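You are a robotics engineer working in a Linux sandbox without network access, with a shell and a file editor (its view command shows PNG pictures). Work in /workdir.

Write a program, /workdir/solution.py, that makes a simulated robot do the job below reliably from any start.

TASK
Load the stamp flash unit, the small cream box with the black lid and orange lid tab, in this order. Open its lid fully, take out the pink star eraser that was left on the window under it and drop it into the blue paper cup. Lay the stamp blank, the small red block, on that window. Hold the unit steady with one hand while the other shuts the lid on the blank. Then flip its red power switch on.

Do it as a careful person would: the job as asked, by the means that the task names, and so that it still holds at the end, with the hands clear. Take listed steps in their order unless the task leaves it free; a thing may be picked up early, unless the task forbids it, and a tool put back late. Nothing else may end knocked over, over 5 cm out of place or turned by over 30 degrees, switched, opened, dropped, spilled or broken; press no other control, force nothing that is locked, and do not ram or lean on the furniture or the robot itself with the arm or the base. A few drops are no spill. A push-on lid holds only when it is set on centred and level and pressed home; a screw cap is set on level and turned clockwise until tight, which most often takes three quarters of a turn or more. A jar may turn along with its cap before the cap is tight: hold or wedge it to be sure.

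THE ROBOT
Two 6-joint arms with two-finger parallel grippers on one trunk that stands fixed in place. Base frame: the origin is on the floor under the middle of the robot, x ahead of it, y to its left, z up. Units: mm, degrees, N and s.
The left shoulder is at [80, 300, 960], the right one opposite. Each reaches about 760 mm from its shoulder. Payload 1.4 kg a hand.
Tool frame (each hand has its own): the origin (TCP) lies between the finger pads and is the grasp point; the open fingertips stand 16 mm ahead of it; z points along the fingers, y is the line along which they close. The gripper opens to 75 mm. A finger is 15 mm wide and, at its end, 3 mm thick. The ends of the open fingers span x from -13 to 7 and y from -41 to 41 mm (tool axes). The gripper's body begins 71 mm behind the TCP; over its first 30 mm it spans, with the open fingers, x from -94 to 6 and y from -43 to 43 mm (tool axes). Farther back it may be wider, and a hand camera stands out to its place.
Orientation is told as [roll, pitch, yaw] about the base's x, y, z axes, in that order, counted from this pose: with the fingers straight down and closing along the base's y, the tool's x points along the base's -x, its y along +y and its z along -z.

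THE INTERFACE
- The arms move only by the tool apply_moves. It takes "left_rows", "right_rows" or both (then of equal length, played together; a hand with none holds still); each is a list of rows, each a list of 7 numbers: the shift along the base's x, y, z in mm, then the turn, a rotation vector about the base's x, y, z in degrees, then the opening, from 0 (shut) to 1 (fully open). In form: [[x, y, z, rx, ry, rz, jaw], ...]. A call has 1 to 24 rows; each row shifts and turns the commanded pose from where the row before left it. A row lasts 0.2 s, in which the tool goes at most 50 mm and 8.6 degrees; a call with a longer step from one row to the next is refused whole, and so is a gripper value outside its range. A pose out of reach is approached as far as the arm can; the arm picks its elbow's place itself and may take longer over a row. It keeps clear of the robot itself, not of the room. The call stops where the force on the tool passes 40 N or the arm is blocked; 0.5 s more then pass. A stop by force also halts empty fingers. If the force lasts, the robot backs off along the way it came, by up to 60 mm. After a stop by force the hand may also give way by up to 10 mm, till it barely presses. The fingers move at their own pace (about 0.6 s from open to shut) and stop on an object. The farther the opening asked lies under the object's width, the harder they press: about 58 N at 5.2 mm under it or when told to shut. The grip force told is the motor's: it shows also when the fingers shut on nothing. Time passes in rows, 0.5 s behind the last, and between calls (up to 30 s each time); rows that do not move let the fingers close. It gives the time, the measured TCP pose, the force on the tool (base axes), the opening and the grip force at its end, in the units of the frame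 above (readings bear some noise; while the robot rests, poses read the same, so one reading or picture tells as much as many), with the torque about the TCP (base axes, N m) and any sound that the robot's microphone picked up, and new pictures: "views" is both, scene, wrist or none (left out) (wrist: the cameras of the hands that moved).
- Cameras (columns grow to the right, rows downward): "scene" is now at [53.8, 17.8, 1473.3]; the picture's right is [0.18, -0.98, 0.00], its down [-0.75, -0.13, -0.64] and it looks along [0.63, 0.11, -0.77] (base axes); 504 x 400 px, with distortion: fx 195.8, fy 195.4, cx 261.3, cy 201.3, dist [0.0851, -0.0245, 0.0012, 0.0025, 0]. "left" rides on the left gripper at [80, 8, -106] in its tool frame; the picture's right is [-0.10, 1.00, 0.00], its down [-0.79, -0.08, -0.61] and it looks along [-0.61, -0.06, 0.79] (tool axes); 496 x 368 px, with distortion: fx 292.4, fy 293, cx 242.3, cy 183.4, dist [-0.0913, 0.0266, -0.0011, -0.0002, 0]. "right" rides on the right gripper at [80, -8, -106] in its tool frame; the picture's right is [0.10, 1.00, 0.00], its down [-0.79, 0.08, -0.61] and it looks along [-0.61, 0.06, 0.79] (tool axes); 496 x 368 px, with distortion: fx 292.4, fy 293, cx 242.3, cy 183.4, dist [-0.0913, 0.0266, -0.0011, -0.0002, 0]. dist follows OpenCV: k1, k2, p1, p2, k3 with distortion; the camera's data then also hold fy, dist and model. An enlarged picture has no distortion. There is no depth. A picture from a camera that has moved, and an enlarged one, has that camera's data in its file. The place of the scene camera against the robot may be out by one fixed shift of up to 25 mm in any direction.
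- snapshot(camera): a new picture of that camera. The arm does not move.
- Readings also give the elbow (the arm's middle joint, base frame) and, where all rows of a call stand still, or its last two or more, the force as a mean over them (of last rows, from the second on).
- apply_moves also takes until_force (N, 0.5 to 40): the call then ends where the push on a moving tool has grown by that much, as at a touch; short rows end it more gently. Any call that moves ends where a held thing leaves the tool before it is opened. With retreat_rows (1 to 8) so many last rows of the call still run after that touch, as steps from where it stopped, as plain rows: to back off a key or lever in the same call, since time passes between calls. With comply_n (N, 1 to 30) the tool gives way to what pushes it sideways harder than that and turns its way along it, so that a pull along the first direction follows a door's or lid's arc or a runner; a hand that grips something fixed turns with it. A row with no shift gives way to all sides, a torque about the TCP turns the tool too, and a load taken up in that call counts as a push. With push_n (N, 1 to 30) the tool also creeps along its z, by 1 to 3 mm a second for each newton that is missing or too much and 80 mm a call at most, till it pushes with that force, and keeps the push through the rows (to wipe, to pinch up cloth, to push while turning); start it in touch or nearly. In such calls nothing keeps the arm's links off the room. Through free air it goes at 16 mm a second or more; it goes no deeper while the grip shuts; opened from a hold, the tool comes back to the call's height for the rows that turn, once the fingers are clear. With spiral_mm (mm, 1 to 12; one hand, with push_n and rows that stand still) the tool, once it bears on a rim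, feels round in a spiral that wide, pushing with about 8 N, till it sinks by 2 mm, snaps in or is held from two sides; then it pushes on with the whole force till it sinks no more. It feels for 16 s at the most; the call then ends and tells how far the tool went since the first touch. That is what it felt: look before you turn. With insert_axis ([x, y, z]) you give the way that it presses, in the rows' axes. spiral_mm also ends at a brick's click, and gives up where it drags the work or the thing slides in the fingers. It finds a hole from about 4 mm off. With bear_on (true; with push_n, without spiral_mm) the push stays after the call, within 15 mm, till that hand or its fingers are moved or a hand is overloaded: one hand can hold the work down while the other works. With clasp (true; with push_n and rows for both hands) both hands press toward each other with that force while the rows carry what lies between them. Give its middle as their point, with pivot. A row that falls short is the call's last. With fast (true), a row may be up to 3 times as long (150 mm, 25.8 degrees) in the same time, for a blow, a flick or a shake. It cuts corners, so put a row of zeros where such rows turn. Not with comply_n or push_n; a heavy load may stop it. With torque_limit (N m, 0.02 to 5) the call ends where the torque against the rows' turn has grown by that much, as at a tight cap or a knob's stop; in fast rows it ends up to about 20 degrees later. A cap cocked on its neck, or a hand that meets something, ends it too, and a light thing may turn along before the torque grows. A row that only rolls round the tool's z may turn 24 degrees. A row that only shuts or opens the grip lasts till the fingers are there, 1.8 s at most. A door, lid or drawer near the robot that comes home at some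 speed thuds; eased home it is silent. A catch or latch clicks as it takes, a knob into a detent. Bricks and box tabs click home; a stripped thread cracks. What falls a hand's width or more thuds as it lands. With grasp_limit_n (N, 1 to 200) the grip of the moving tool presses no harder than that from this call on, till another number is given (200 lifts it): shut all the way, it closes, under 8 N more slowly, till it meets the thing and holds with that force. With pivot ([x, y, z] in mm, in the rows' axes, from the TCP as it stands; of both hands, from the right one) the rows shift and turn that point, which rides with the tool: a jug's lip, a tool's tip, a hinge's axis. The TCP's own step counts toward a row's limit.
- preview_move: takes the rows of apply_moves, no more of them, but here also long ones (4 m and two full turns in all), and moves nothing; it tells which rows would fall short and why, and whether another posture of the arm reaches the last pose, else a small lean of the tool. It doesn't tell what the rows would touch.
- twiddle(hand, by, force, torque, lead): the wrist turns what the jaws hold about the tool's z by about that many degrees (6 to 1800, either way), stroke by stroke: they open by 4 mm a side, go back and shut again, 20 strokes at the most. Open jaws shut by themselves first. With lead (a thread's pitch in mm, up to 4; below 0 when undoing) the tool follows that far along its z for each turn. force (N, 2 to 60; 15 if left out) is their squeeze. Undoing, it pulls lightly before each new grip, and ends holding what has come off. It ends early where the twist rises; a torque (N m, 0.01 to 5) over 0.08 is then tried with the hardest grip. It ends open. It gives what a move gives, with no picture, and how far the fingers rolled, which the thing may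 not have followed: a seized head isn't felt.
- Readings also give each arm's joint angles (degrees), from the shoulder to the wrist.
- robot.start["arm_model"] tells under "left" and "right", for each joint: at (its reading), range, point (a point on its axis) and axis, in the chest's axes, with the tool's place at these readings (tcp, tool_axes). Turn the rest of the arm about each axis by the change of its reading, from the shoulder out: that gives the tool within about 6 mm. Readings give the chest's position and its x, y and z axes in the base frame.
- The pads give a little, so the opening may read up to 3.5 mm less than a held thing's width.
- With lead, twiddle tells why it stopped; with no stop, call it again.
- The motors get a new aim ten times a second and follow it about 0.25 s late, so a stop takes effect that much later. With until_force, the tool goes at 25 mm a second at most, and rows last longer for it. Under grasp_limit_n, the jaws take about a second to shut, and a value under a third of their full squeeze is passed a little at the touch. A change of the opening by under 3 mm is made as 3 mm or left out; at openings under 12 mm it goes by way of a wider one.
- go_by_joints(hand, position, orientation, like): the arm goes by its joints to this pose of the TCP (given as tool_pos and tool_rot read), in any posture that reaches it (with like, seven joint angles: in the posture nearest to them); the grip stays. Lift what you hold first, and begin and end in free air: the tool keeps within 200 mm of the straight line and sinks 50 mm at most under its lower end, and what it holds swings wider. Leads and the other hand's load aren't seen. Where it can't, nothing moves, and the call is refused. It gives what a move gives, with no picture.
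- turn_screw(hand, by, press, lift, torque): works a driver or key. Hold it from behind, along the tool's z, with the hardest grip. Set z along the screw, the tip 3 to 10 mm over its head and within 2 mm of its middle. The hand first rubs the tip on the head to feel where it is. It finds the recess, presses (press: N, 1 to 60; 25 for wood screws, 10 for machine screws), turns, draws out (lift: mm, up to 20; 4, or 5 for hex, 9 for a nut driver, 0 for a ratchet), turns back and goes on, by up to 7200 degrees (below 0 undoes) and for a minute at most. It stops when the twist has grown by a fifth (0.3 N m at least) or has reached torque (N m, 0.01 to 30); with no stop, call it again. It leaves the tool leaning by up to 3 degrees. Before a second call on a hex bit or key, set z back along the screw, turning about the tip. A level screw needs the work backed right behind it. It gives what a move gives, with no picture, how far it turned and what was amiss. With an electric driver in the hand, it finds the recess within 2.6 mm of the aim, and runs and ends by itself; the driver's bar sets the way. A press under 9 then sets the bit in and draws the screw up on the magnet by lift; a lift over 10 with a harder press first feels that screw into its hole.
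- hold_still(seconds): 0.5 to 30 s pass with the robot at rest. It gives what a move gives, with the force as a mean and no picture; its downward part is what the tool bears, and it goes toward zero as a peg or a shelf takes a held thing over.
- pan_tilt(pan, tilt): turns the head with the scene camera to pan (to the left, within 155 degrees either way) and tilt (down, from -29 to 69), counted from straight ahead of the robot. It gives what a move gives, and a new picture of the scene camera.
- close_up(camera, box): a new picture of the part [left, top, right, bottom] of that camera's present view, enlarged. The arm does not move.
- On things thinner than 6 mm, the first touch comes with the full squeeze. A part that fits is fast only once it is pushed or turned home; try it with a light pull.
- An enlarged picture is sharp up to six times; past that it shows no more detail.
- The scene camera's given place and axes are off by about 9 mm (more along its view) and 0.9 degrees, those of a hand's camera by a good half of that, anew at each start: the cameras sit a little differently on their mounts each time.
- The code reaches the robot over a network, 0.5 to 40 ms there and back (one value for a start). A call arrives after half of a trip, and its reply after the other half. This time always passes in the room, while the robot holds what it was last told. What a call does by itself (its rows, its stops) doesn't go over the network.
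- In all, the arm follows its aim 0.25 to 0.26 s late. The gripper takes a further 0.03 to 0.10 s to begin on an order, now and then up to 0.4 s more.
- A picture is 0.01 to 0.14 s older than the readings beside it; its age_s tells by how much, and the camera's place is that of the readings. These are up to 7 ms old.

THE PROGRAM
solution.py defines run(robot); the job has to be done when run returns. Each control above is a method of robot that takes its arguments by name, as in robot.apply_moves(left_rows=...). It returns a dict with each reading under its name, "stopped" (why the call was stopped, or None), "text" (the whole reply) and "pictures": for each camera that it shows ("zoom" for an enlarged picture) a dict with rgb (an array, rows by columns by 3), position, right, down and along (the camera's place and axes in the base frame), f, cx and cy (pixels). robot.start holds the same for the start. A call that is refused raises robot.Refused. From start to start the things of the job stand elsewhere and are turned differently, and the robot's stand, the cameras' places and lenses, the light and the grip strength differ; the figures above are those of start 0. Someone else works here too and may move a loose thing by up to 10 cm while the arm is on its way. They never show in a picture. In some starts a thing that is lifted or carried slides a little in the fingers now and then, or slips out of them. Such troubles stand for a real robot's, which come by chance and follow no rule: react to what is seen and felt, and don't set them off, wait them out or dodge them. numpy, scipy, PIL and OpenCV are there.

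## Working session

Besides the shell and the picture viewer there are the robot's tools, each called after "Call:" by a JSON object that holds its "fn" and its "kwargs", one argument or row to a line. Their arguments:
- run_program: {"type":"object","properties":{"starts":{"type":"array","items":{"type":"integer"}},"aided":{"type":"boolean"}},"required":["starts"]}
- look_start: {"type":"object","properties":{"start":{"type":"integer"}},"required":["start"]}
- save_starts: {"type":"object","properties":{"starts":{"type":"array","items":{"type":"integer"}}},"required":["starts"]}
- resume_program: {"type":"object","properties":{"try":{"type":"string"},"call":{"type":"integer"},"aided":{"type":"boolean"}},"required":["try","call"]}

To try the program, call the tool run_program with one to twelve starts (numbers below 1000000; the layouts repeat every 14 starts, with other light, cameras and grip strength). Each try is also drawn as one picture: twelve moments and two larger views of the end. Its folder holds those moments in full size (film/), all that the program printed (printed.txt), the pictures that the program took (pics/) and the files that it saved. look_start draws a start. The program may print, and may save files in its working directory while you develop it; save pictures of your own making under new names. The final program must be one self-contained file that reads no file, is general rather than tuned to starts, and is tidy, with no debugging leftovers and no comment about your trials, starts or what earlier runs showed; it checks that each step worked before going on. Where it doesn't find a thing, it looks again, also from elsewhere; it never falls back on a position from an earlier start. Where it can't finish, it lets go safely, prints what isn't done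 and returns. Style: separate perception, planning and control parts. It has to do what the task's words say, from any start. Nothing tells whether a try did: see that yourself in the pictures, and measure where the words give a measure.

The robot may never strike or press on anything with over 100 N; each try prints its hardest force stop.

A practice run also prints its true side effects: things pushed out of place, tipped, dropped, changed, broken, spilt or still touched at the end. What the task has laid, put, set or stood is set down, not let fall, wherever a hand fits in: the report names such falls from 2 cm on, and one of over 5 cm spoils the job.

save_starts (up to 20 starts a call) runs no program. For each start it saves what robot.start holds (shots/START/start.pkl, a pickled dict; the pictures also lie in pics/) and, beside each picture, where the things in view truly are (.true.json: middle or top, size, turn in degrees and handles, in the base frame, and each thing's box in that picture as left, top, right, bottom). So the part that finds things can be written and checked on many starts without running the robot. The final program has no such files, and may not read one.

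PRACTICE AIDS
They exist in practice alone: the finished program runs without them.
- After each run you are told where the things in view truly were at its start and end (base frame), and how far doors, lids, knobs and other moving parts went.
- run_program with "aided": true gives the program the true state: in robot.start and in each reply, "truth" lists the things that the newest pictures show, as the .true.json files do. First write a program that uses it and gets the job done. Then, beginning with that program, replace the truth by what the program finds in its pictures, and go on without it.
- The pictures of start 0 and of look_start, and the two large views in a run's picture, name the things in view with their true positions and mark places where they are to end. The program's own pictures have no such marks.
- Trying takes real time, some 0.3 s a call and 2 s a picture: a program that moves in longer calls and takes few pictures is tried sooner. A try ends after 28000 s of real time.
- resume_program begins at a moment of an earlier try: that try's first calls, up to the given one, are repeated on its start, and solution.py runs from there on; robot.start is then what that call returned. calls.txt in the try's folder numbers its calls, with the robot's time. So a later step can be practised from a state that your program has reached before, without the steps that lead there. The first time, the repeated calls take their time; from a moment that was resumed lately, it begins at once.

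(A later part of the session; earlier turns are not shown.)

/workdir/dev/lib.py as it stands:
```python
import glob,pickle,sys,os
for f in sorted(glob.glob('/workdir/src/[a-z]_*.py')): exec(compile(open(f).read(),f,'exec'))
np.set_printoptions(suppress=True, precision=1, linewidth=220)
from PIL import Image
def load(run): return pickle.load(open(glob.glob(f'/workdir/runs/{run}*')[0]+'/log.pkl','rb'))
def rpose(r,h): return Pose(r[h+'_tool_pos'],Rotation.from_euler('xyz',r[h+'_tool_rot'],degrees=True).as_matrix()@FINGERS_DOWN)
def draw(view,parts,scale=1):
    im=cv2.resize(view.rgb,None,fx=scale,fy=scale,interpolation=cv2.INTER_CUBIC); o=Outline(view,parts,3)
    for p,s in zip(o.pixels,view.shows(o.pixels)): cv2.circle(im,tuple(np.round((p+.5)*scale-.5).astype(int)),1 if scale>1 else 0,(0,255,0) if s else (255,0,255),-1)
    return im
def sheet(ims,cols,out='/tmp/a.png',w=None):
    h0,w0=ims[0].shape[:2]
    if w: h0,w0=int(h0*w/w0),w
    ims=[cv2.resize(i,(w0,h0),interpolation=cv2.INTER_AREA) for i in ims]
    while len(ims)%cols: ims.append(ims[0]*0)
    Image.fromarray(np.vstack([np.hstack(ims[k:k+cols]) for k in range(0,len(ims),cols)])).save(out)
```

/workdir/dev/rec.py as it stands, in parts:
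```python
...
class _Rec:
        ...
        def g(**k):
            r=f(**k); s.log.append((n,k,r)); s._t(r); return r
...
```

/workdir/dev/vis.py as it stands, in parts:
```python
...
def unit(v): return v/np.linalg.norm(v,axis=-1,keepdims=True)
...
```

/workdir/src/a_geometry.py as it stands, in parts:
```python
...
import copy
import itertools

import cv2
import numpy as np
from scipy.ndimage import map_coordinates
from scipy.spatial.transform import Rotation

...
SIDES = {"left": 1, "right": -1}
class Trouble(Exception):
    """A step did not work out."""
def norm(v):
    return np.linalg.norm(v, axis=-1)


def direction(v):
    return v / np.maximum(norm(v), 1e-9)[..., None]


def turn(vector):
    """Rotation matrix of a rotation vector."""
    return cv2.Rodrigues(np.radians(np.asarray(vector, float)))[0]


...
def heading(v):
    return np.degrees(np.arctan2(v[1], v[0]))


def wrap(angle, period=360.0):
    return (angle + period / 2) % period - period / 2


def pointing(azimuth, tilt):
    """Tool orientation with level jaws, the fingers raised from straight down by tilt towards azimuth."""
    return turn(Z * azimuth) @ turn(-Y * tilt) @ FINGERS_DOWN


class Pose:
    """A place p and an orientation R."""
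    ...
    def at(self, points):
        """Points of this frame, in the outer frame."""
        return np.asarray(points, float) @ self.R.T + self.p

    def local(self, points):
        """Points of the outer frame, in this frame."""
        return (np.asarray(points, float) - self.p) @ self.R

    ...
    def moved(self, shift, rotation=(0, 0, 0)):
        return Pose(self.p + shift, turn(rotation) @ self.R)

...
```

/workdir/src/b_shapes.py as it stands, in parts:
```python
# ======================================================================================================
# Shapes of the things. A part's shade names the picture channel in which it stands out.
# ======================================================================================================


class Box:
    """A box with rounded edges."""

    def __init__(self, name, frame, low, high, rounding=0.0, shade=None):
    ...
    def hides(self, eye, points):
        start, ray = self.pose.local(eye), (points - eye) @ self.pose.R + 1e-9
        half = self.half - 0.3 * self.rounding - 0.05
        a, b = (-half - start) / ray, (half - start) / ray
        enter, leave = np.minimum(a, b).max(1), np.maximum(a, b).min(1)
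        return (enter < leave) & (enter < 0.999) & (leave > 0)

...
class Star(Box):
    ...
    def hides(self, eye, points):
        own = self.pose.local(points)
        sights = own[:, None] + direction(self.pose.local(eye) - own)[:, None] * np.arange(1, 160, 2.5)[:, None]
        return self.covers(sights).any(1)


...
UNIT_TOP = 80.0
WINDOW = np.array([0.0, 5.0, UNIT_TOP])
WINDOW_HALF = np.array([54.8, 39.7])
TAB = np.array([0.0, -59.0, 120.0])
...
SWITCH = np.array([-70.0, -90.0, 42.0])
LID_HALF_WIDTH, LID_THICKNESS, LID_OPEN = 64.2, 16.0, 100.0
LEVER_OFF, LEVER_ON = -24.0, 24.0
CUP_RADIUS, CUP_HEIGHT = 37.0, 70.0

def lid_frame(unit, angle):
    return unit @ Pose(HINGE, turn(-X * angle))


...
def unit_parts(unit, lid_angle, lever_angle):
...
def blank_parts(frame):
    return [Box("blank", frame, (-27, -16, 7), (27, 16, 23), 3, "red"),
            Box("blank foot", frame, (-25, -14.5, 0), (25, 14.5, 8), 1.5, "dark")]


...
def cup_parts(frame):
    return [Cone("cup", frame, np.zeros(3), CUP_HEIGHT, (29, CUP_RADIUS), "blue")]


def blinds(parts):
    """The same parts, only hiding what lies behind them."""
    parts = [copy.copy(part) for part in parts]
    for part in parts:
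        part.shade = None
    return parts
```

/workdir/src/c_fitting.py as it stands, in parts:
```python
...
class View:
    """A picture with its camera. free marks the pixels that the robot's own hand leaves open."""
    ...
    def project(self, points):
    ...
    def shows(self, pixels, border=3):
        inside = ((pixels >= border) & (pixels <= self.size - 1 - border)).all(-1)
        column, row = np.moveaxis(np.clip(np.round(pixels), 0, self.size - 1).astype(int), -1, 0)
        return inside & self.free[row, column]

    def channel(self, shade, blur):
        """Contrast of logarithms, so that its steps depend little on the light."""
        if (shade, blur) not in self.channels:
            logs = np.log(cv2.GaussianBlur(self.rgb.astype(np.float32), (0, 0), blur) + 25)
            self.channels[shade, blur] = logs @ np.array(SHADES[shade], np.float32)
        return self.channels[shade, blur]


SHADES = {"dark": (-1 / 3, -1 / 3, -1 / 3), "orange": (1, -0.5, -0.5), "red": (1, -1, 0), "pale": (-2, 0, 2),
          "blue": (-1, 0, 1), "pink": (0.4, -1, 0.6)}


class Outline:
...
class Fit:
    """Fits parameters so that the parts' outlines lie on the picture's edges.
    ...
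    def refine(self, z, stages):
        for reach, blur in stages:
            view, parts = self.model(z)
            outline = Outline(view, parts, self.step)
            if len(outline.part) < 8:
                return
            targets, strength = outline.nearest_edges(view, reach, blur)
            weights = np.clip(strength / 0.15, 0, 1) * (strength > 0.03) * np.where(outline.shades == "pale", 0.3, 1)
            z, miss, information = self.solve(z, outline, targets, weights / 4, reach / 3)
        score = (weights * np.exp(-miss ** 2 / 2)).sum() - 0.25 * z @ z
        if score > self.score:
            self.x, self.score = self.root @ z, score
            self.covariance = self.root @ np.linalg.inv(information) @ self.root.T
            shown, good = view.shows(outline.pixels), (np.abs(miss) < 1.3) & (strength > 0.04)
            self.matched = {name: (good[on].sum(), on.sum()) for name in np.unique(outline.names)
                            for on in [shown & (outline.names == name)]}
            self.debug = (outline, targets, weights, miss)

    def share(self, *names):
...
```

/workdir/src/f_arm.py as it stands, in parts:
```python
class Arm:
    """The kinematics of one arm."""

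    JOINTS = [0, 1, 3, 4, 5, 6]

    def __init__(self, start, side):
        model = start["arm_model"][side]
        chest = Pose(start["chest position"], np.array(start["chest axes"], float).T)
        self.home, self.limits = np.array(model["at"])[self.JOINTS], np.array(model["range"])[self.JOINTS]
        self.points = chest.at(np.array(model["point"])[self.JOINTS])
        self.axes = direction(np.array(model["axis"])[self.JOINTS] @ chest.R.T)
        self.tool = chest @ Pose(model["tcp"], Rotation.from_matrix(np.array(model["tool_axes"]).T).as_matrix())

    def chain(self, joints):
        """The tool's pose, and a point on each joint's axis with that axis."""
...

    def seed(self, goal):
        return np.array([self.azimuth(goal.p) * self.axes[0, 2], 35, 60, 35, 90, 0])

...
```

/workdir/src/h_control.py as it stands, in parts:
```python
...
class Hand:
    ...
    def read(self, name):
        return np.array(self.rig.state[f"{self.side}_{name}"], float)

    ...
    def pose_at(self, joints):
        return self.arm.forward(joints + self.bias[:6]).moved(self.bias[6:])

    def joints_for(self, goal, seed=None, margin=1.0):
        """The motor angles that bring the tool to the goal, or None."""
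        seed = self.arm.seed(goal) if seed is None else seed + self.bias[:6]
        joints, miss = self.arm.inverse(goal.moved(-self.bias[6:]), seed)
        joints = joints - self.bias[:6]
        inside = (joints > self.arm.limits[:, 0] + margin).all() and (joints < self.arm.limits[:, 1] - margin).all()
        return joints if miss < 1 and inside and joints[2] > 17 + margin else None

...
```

View /tmp/a.png

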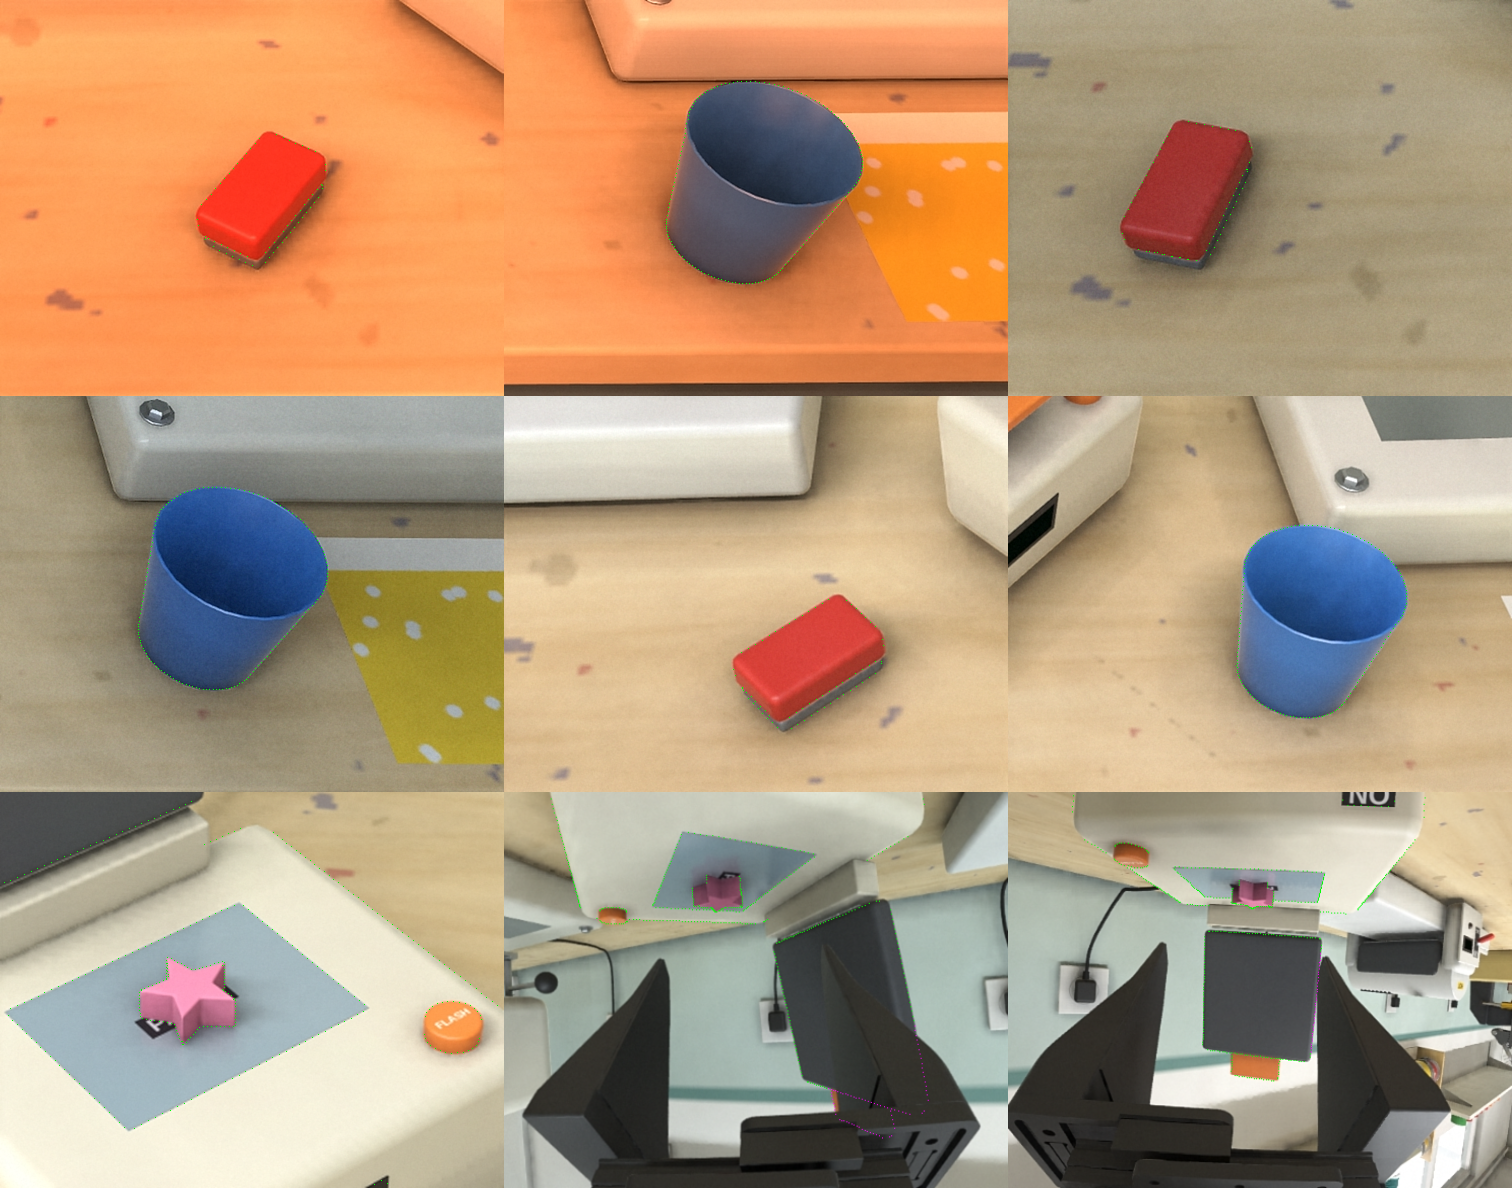

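```bash
cd /workdir; python3 - <<'EOF'
s=open('src/b_shapes.py').read()
s=s.replace('(-27, -16, 7), (27, 16, 23), 3, "red")','(-26.2, -15.3, 7.5), (26.2, 15.3, 23), 3, "red")').replace('(-25, -14.5, 0), (25, 14.5, 8), 1.5','(-24.3, -13.8, 0), (24.3, 13.8, 8), 1.5').replace("CUP_RADIUS, CUP_HEIGHT = 37.0, 70.0","CUP_RADIUS, CUP_HEIGHT = 37.4, 70.0").replace("(29, CUP_RADIUS)","(28, CUP_RADIUS)")
open('src/b_shapes.py','w').write(s)
s=open('src/c_fitting.py').read()
s=s.replace("            self.debug = (outline, targets, weights, miss)\n","")
s=s.replace('''        return self.channels[shade, blur]
''','''        return self.channels[shade, blur]

    def sample(self, shade, points):
        """The channel's values where these points appear."""
        pixels = self.project(points)
        return map_coordinates(self.channel(shade, 0.6), [pixels[..., 1], pixels[..., 0]], order=1, mode="nearest")
''')
open('src/c_fitting.py','w').write(s)
s=open('src/a_geometry.py').read()
s=s.replace("import itertools\n","import itertools\nfrom collections import namedtuple\n").replace("from scipy.spatial.transform","from scipy.spatial import cKDTree\nfrom scipy.spatial.transform")
open('src/a_geometry.py','w').write(s)
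EOF
cat > src/d_finding.py <<'EOF'


# ======================================================================================================
# Perception: finding the things
# ======================================================================================================

WORK_AREA = ((280, 940), (-620, 620))
USUAL_BENCH_HEIGHT = 880.0


class Thing:
    """A loose thing. place lies under its middle on its support; rest tells which of its sides is down."""

    def __init__(self, name, shape, size, period, rests=(Pose(),)):
        self.name, self.shape, self.size, self.period, self.rests = name, shape, size, period, rests
        self.place, self.rest, self.shade = None, rests[0], shape(Pose())[0].shade

    @property
    def frame(self):
        return self.place @ self.rest

    def shifted(self, x):
        return self.place.moved((x[0], x[1], 0), Z * x[2])

    def parts(self, x=(0, 0, 0)):
        return self.shape(self.shifted(x) @ self.rest)

    def corners(self):
        """The corners of the boxes round its parts, in its own frame."""
        signs = np.array(list(itertools.product((-1, 1), repeat=3)))
        return np.vstack([part.pose.at(signs * part.half) for part in self.shape(Pose())])

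    def share(self, fit):
        return fit.share(*(part.name for part in self.shape(Pose())))


class Bench:
    """What is known about the things on the bench."""

    def __init__(self):
        self.unit, self.lid, self.lever = None, 0.0, LEVER_OFF
        self.cup = Thing("cup", cup_parts, 75, 1)
        self.eraser = Thing("eraser", eraser_parts, 30, 72)
        self.blank = Thing("blank", blank_parts, 42, 180,
                           (Pose(), Pose((0, 11.5, 15.3), turn(X * 90)), Pose((0, -11.5, 15.3), turn(X * -90)),
                            Pose((0, 0, 23), turn(X * 180))))

    def fixture(self, lid=None):
        return unit_parts(self.unit, self.lid if lid is None else lid, self.lever)

    def loose(self, but=None):
        things = (self.cup, self.eraser, self.blank)
        return [part for thing in things if thing.place and thing is not but for part in thing.parts()]

    def obstacles(self, but=None):
        top = Box("bench", Pose(self.unit.p), (-900, -1200, -60), (900, 1200, 0))
        return [top, *self.fixture(), *self.loose(but)]

    def level_under(self, point):
        """The height of the surface under the point: the unit's top or the bench."""
        body = self.fixture()[0]
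        return self.unit.p[2] + UNIT_TOP * (np.abs(self.unit.local(point)[:2]) < body.half[:2]).all()


def spots(view, shade, height, size, count):
    """Places on a level plane where a patch of that shade and size stands out, with their contrast."""
    cell, found = 4.0, []
    grid = np.stack(np.meshgrid(*(np.arange(*span, cell) for span in WORK_AREA), [height]), -1)[:, :, 0]
    plan, shown = view.sample(shade, grid), view.shows(view.project(grid))
    contrast = (cv2.GaussianBlur(plan, (0, 0), size / 4 / cell) - cv2.GaussianBlur(plan, (0, 0), size / cell)) * shown
    while len(found) < count and contrast.max() > 0.06:
        found.append((contrast.max(), grid.reshape(-1, 3)[contrast.argmax()]))
        contrast[norm(grid - found[-1][1]) < 1.2 * size] = 0
    return found


def unit_guesses(view):
    """Poses of the shut unit, likeliest first: an orange patch at a dark square on something pale."""
    lid = [(u, v, TAB[2]) for u in (-50, 0, 50) for v in (-32, 20, 75)]
    rim = [(-85, -40, 75), (-85, 10, 75), (-85, -78, 75), (-40, -82, 75), (85, -30, 75), (85, 20, 75)]

    def likeness(unit):
        dark = np.percentile(view.sample("dark", unit.at(lid)), 20) - np.median(view.sample("dark", unit.at(rim)))
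        orange = view.sample("orange", unit.at([TAB]))[0] - np.median(view.sample("orange", unit.at(rim)))
        return min(dark, orange) + 0.2 * dark

    turns = [turn(Z * yaw) for yaw in range(0, 360, 5)]
    guesses = [max((Pose(spot - R @ TAB, R) for R in turns), key=likeness)
               for _, spot in spots(view, "orange", USUAL_BENCH_HEIGHT + TAB[2], 45, 14)]
    return sorted(guesses, key=likeness, reverse=True)[:3]


def fit_unit(view, bench, lid_angles):
    """Updates the unit's place, lid and lever from a picture. Tells whether it matched."""
    def model(lid, lever):
        return lambda x: (view, unit_parts(bench.unit.moved((x[0], x[1], 0), Z * x[2]), lid + x[3], lever)
                          + blinds(bench.loose()))

    for lid, lever in itertools.product(lid_angles, (bench.lever, -bench.lever)):
        fit = Fit(model(lid, lever), [45, 45, 8, 6], 140)
        if fit.share() > 0.65 and fit.share("lid", "tab") > 0.7 and fit.share("lever") > 0.5:
            bench.unit = bench.unit.moved((fit.x[0], fit.x[1], 0), Z * fit.x[2])
            bench.lid, bench.lever = lid + fit.x[3], lever
            return True
    return False


def fit_thing(view, bench, thing, spot):
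    """Looks for the thing near a spot on its support, in every turn and on each side. Tells whether it is there."""
    trial, screens, found = copy.copy(thing), blinds(bench.fixture()), []
    for trial.rest in thing.rests:
        for yaw in range(0, thing.period, 24):
            trial.place = Pose(spot, turn(Z * yaw))
            fit = Fit(lambda x: (view, trial.parts(x) + screens), [12, 12, 15], 40, 3.0, 1)
            found.append((fit.share() - 0.03 * (trial.rest is not thing.rests[0]), trial.shifted(fit.x), trial.rest))
    share, place, rest = max(found, key=lambda entry: entry[0])
    if share > 0.68:
        thing.place, thing.rest = place, rest
    return share > 0.68


def locate(thing, bench, view, enlarge):
    """Finds a loose thing on the bench or on the unit. enlarge(point, radius) gives a closer picture."""
    middle, candidates = 0.7 * thing.corners()[:, 2].max(), []
    for level in bench.unit.p[2] + np.array([0, UNIT_TOP]):
        for contrast, spot in spots(view, thing.shade, level + middle, thing.size, 10):
            hidden = any(part.hides(view.pose.p, spot[None])[0] for part in bench.fixture())
            if not hidden and abs(bench.level_under(spot) - level) < 1:
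                expected = thing.place is not None and norm(spot - thing.place.p) < 50
                candidates.append((contrast + expected, spot))
    for _, spot in sorted(candidates, key=lambda entry: -entry[0])[:5]:
        if fit_thing(enlarge(spot, 60 + thing.size), bench, thing, spot - Z * middle):
            return True
    return False


def pink_in_cup(view, cup):
    """Whether something much redder than the cup shows through its mouth."""
    grid = np.stack(np.meshgrid(np.arange(-40, 41), np.arange(-40, 41), [CUP_HEIGHT]), -1).reshape(-1, 3)
    mouth = cup.place.at(grid[norm(grid[:, :2]) < CUP_RADIUS - 3])
    redness = view.sample("red", mouth[view.shows(view.project(mouth))])
    return len(redness) > 500 and (redness > np.percentile(redness, 25) + 0.4).sum() > 30


def on_window(bench, thing):
    """Whether the thing lies wholly on the window."""
    corners = bench.unit.local(thing.frame.at(thing.corners())) - WINDOW
    return abs(corners[:, 2].min()) < 3 and (np.abs(corners[:, :2]) < WINDOW_HALF).all()
EOF
python3 - <<'EOF'
s=open('/workdir/src/f_arm.py').read()
s=s.replace('''

class Arm:''','''

# ======================================================================================================
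# Planning
# ======================================================================================================


class Arm:''')
s=s.replace('''    JOINTS = [0, 1, 3, 4, 5, 6]
''','''    JOINTS = [0, 1, 3, 4, 5, 6]
    STIFFNESS = np.array([1400, 1400, 1400, 350, 250, 250])  # N mm a degree
''')
s=s.replace('''    def seed(self, goal):''','''    def give(self, joints, force):
        """How far the soft joints have to be commanded beyond their place for the tool to exert a force."""
        pose, points, axes = self.chain(joints)
        return np.cross(axes, pose.p - points) @ force / self.STIFFNESS

    def seed(self, goal):''')
open('/workdir/src/f_arm.py','w').write(s)
EOF
cat > src/g_planning.py <<'EOF'


FULL_GAP = 75.0
FINGERTIP = np.array([6.5, 0.0, 16.0])
FORK_RADIUS, FORK_DEPTH, FORK_GAP = 110.0, 17.0, 30.0
SUPPORTS = ("bench", "body", "window")
Grasp = namedtuple("Grasp", "hand pose width release_tilt")


def hand_points(side, gap):
    """Points on the hull of the fingers, the gripper's body, the wrist and the camera (tool frame)."""
    def line(*corners):
        corners = np.array(corners, float)
        return np.vstack([np.linspace(a, b, int(norm(b - a) / 10) + 2) for a, b in zip(corners, corners[1:])])

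    def block(low, high):
        grid = np.stack(np.meshgrid(*(np.linspace(a, b, int((b - a) / 22) + 2) for a, b in zip(low, high))), -1)
        return grid[(np.isclose(grid, low) | np.isclose(grid, high)).any(-1)]

    finger = np.vstack([line((6.5, 24, -72), (6.5, 24, -52), (6.5, 6.5, -10.5), (6.5, 2, 16), (-8.4, 2, 13),
                             (-60, 2, -42), (-70, 2, -72)), line((6.5, 0, 16), (6.5, 0, -72))]) + Y * gap / 2
    camera = np.array([88, 9 * SIDES[side], -117])
    return np.vstack([finger, finger * [1, -1, 1], block((-94, -43, -101), (6, 43, -71)),
                      block((-80, -36, -210), (-8, 36, -123)), block(camera - 14, camera + 14),
                      line((6, 0, -125), camera - Z * 8)])


class Sweep:
    """The room that a moving hand takes up, with a margin."""

    name = "hand"

    def __init__(self, points, margin):
        self.tree, self.margin = cKDTree(points), margin

    def distance(self, points):
        return self.tree.query(points)[0] - self.margin


def clearance(points, pose, obstacles, touching=()):
    """The least distance to the obstacles. The fingers' ends may come near the parts named in touching."""
    placed, behind = pose.at(points), points[:, 2] < -45
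    return min(part.distance(placed[behind] if part.name in touching else placed).min() for part in obstacles)


def effort(hand, pose, points, obstacles, touching=()):
    """How awkward a pose is, from the arm's stretch and the room round the hand; infinite if impossible."""
    room = clearance(points, pose, obstacles, touching)
    joints = hand.joints_for(pose, margin=4) if room > 1 else None
    if joints is None:
        return np.inf
    return max(0, 48 - joints[2]) ** 2 / 25 + max(0, 16 - room) ** 2 / 8


def cheapest(options, what):
    cost, choice = min(options, key=lambda option: option[0], default=(np.inf, None))
    if not np.isfinite(cost):
        raise Trouble(f"found no way to {what}")
    return choice


def tip_pose(point, azimuth, tilt):
    """The tool pose that puts the fingers' lowest corner at the point."""
    R = pointing(azimuth, tilt)
    return Pose(point - R @ FINGERTIP, R)


def grip_pose(point, azimuth, tilt):
    """The tool pose whose pads are centred just above the point."""
    return tip_pose(point + turn(Z * azimuth) @ X * np.clip(0.3 * (tilt - 36), -5, 12), azimuth, tilt)


def hover(pose, height=42.0):
    return pose.moved(Z * height - 0.35 * height * pose.R[:, 2] * [1, 1, 0])


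def plan_route(hand, goal, points, obstacles):
    """Motor angles to the goal; the arm is raised at the shoulder as far as it takes to pass the obstacles."""
    start, end = hand.aim, hand.joints_for(goal, margin=0)
    if end is None:
        raise Trouble(f"the {hand.side} hand cannot reach {np.round(goal.p)}")

    def room(joints):
        return clearance(points, hand.pose_at(joints), obstacles)

    needed, up = min(20, room(start) - 2, room(end) - 2), np.array([0, -1, 0, 0, 0, 0])
    for first, last in sorted(itertools.product((0, 2.5, 5, 8, 12, 17, 23), repeat=2), key=sum):
        route = [start, start + up * first, end + up * last, end]
        if all(room(joints) > needed for a, b in zip(route, route[1:])
               for joints in np.linspace(a, b, int(np.abs(b - a).max() / 2.5) + 2)):
            return route[1:]
    raise Trouble(f"found no free way for the {hand.side} hand")


def plan_outlook(hand, bench):
    """A pose well clear of the unit from which the hand's camera sees it."""
    azimuth, points = hand.arm.azimuth(bench.unit.p), hand_points(hand.side, FULL_GAP)
    spot = bench.unit.p + turn(Z * azimuth) @ [-165, 0, 175]
    poses = ((tilt, Pose(spot, pointing(azimuth, tilt))) for tilt in range(35, 71, 5))
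    return cheapest(((effort(hand, pose, points, bench.obstacles()) + tilt / 2, pose) for tilt, pose in poses),
                    "look at the unit")


def plan_peek(hand, bench, target, elevation):
    """A pose from which the hand's camera looks down on the target at that angle."""
    azimuth, points, options = hand.arm.azimuth(target), hand_points(hand.side, FULL_GAP), []
    eye = target + turn(Z * azimuth) @ turn(Y * elevation) @ [-270, 0, 0]
    for tilt, roll in itertools.product(range(10, 66, 10), range(-105, 106, 35)):
        R = pointing(azimuth, tilt) @ turn(Z * roll)
        pose = Pose(eye - R @ hand.mount.p, R)
        right, down, along = (pose @ hand.mount).local(target)
        if abs(right) < 0.7 * along and -0.5 * along < down < -0.1 * along:
            options.append((effort(hand, pose, points, bench.obstacles()) + abs(roll) / 30, pose))
    return cheapest(options, "look from above")


def plan_fork(hands, bench):
    """The hand that swings the lid, and which side edge of the lid (-1 or 1) it takes between its fingers."""
    def cost(hand, edge):
        points = hand_points(hand.side, FORK_GAP)
        return sum(effort(hand, fork_pose(hand, bench.unit, edge, angle, depth), points, bench.obstacles()[:1])
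                   for angle in (0, 50, LID_OPEN + 5) for depth in (-45, FORK_DEPTH))

    return cheapest(((cost(hand, edge), (hand, edge)) for hand in hands for edge in (-1, 1)), "reach the lid")


def fork_pose(hand, unit, edge, angle, depth):
    """The fingers astride a side edge of the lid, dipping a little so that the lower one clears the body."""
    lid = lid_frame(unit, angle)
    point = lid.at((edge * (LID_HALF_WIDTH - depth + FINGERTIP[2]), -FORK_RADIUS, 1.5))
    R = lid.R @ np.array([Y, -edge * Z, -edge * X]).T
    swerve = np.clip(wrap(hand.arm.azimuth(point) - heading(R[:, 2])), -12, 12) * np.sin(np.radians(angle))
    return Pose(point, turn(Z * swerve) @ turn(-edge * unit.R[:, 1] * 12 * np.cos(np.radians(angle))) @ R)


def plan_hold(hand, bench, other, edge):
    """Where the shut fingers bear on the unit's top, clear of the swinging lid and of the other hand."""
    angles, fork = np.arange(-4, 70, 6), hand_points(other.side, FORK_GAP + 10)
    swept = [fork_pose(other, bench.unit, edge, a, d).at(fork) for a in angles for d in (-45, -15, FORK_DEPTH)]
    obstacles = [*bench.obstacles(), Sweep(np.vstack(swept), 12),
                 *(part for angle in angles[1:8] for part in bench.fixture(angle)[1:3])]
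    points, options = hand_points(hand.side, 0), []
    for u, swerve, tilt in itertools.product((-78, -70, -62, -54, 46), range(-15, 46, 10), range(40, 76, 5)):
        spot = bench.unit.at((u, -73, UNIT_TOP))
        pose = tip_pose(spot, hand.arm.azimuth(spot) + swerve * -SIDES[hand.side], tilt)
        options.append((effort(hand, pose, points, obstacles, SUPPORTS) + (swerve / 25) ** 2 + tilt / 15, pose))
    return cheapest(options, "hold the unit")


def plan_pinch(hands, bench):
    """The hand and pose that take the lever by its sides."""
    spot, options = bench.unit.at(SWITCH + [0, -15, -20]), []
    obstacles = [part for part in bench.obstacles() if part.name not in ("lever", "plate", "display")]
    for hand, swerve, tilt in itertools.product(hands, range(-24, 25, 6), range(40, 61, 5)):
        pose = tip_pose(spot, bench.unit.yaw + 90 + swerve, tilt)
        cost = sum(effort(hand, at, hand_points(hand.side, 36), obstacles, SUPPORTS) for at in (pose, pinch_lead_in(pose)))
        options.append((cost + (swerve / 8) ** 2 + ((tilt - 50) / 5) ** 2, (hand, pose)))
    return cheapest(options, "reach the switch")


def pinch_lead_in(pose):
    return pose.moved(Z * 28 - 32 * direction(pose.R[:, 2] * [1, 1, 0]))


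def grips(thing):
    """The headings from which a hand can take the thing, with the width between the jaws."""
    if thing.name == "eraser":
        return [(thing.place.yaw + 90 + 36 * k, 34.0) for k in range(10)]
    extent = np.ptp(thing.rest.at(thing.corners()), axis=0)
    return [(thing.place.yaw + 90 * k, extent[1 - k % 2]) for k in range(4)]


def open_gap(width):
    return min(width + 26, FULL_GAP)


def plan_grasp(hands, bench, thing, target):
    """The hand and grasp with which the thing can be taken and let go just above the target."""
    obstacles, options, tilts = bench.obstacles(but=thing), [], np.arange(20, 86, 5)
    spot = thing.place.p + Z * (2 if thing is bench.eraser else 5)
    for hand in hands:
        points = hand_points(hand.side, 60)
        releases = [grip_pose(target + Z * 6, hand.arm.azimuth(target), tilt) for tilt in tilts]
        arrival = np.array([effort(hand, pose, points, obstacles, (*SUPPORTS, "cup")) for pose in releases])
        for azimuth, width in grips(thing) if np.isfinite(arrival).any() else ():
            swerve, points = wrap(azimuth - hand.arm.azimuth(spot)), hand_points(hand.side, open_gap(width))
            for tilt in tilts if abs(swerve) < 62 else ():
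                pose, ends = grip_pose(spot, azimuth, tilt), arrival + ((tilts - tilt) / 9) ** 2
                cost = effort(hand, pose, points, obstacles, SUPPORTS) + ends.min()
                if np.isfinite(cost):
                    cost += effort(hand, hover(pose), points, obstacles) / 2 + (swerve / 25) ** 2 + width / 15
                    options.append((cost + ((tilt - 40) / 15) ** 2, Grasp(hand, pose, width, tilts[ends.argmin()])))
    return cheapest(options, f"take the {thing.name} there")


def release_pose(hand, thing, hold, target, tilt):
    """The tool pose that has the held thing's middle above the target and its lowest corner level with it."""
    R = pointing(hand.arm.azimuth(target), tilt)
    corners = Pose(R=R).at(hold.at(thing.corners()))
    return Pose(target - [*corners[:, :2].mean(0), corners[:, 2].min()], R)
EOF
cd dev; cat > t1.py <<'EOF'
from lib import *
import time
for s in (6,2,11):
    log=load(f'007_start{s}'); T={}
    for n,k,r in log:
        for t in r.get('truth',[]): T[t['name']]=t
    ov=[View(r['pictures']['scene']) for n,k,r in log if n=='pan_tilt'][0]
    t0=time.time(); g=unit_guesses(ov); print(s,[(u.p,round(u.yaw)) for u in g],T['stamp flash unit']['centre'],time.time()-t0)
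    for sh,h,sz in (('red',896,42),('blue',929,75)): print(sh,[(round(c,2),p[:2]) for c,p in spots(ov,sh,h,sz,5)])
    print(T['stamp blank']['centre'],T['treat cup']['centre'])
for s in range(14):
    st=pickle.load(open(f'../shots/{s}/start.pkl','rb')); g=unit_guesses(View(st['pictures']['scene'])); print(s,g[0].p,round(g[0].yaw))
EOF
python3 t1.py
```

```text
6 [(array([661.7, -90.3, 880. ]), -45), (array([ 405.1, -458.8,  880. ]), -175), (array([ 578.8, -629.9,  880. ]), 130)] [670.0, -100.0, 931.0] 0.27175450325012207
red [(np.float32(0.58), array([540.,  72.])), (np.float32(0.28), array([ 568., -128.])), (np.float32(0.26), array([664., 384.])), (np.float32(0.21), array([ 364., -148.])), (np.float32(0.2), array([ 736., -156.]))]
blue [(np.float32(0.88), array([ 528., -352.])), (np.float32(0.41), array([340., 140.])), (np.float32(0.32), array([ 384., -188.])), (np.float32(0.32), array([360.,  52.])), (np.float32(0.31), array([376., 364.]))]
[534.0, 76.0, 891.0] [510.0, -348.0, 915.0]
2 [(array([621.7, -26.3, 880. ]), -45), (array([551. , 631.3, 880. ]), 75), (array([281., 112., 880.]), 90)] [620.0, -50.0, 931.0] 0.2725381851196289
red [(np.float32(0.56), array([484., 204.])), (np.float32(0.32), array([688., -76.])), (np.float32(0.31), array([624., 496.])), (np.float32(0.26), array([516., -52.])), (np.float32(0.21), array([280., 160.]))]
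blue [(np.float32(0.91), array([ 492., -280.])), (np.float32(0.39), array([308., 128.])), (np.float32(0.3), array([308., 220.])), (np.float32(0.28), array([ 332., -392.])), (np.float32(0.27), array([340., 428.]))]
[477.0, 172.0, 891.0] [476.0, -292.0, 915.0]
11 [(array([633.7, -58.3, 880. ]), -45), (array([ 551. , -583.3,  880. ]), 105), (array([293., 104., 880.]), 90)] [670.0, -50.0, 931.0] 0.26888346672058105
red [(np.float32(0.58), array([548., 108.])), (np.float32(0.31), array([ 704., -120.])), (np.float32(0.26), array([536., -96.])), (np.float32(0.26), array([280., 136.])), (np.float32(0.26), array([620., 416.]))]
blue [(np.float32(0.9), array([ 536., -264.])), (np.float32(0.39), array([320., 140.])), (np.float32(0.31), array([ 364., -404.])), (np.float32(0.29), array([ 364., -176.])), (np.float32(0.29), array([344., 376.]))]
[579.0, 131.0, 891.0] [542.0, -242.0, 915.0]
0 [649.2 121.9 880. ] -50
1 [ 677.2 -118.1  880. ] -50
2 [617.7 -22.3 880. ] -45
3 [721.2  49.9 880. ] -50
4 [669.2  53.9 880. ] -50
5 [ 613.7 -122.3  880. ] -45
6 [657.2 -98.1 880. ] -50
7 [697.2 -34.1 880. ] -50
8 [693.2  29.9 880. ] -50
9 [609.7  45.7 880. ] -45
10 [613.7 -50.3 880. ] -45
11 [629.7 -62.3 880. ] -45
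12 [661.7 -94.3 880. ] -45
13 [589.2  53.9 880. ] -50
```

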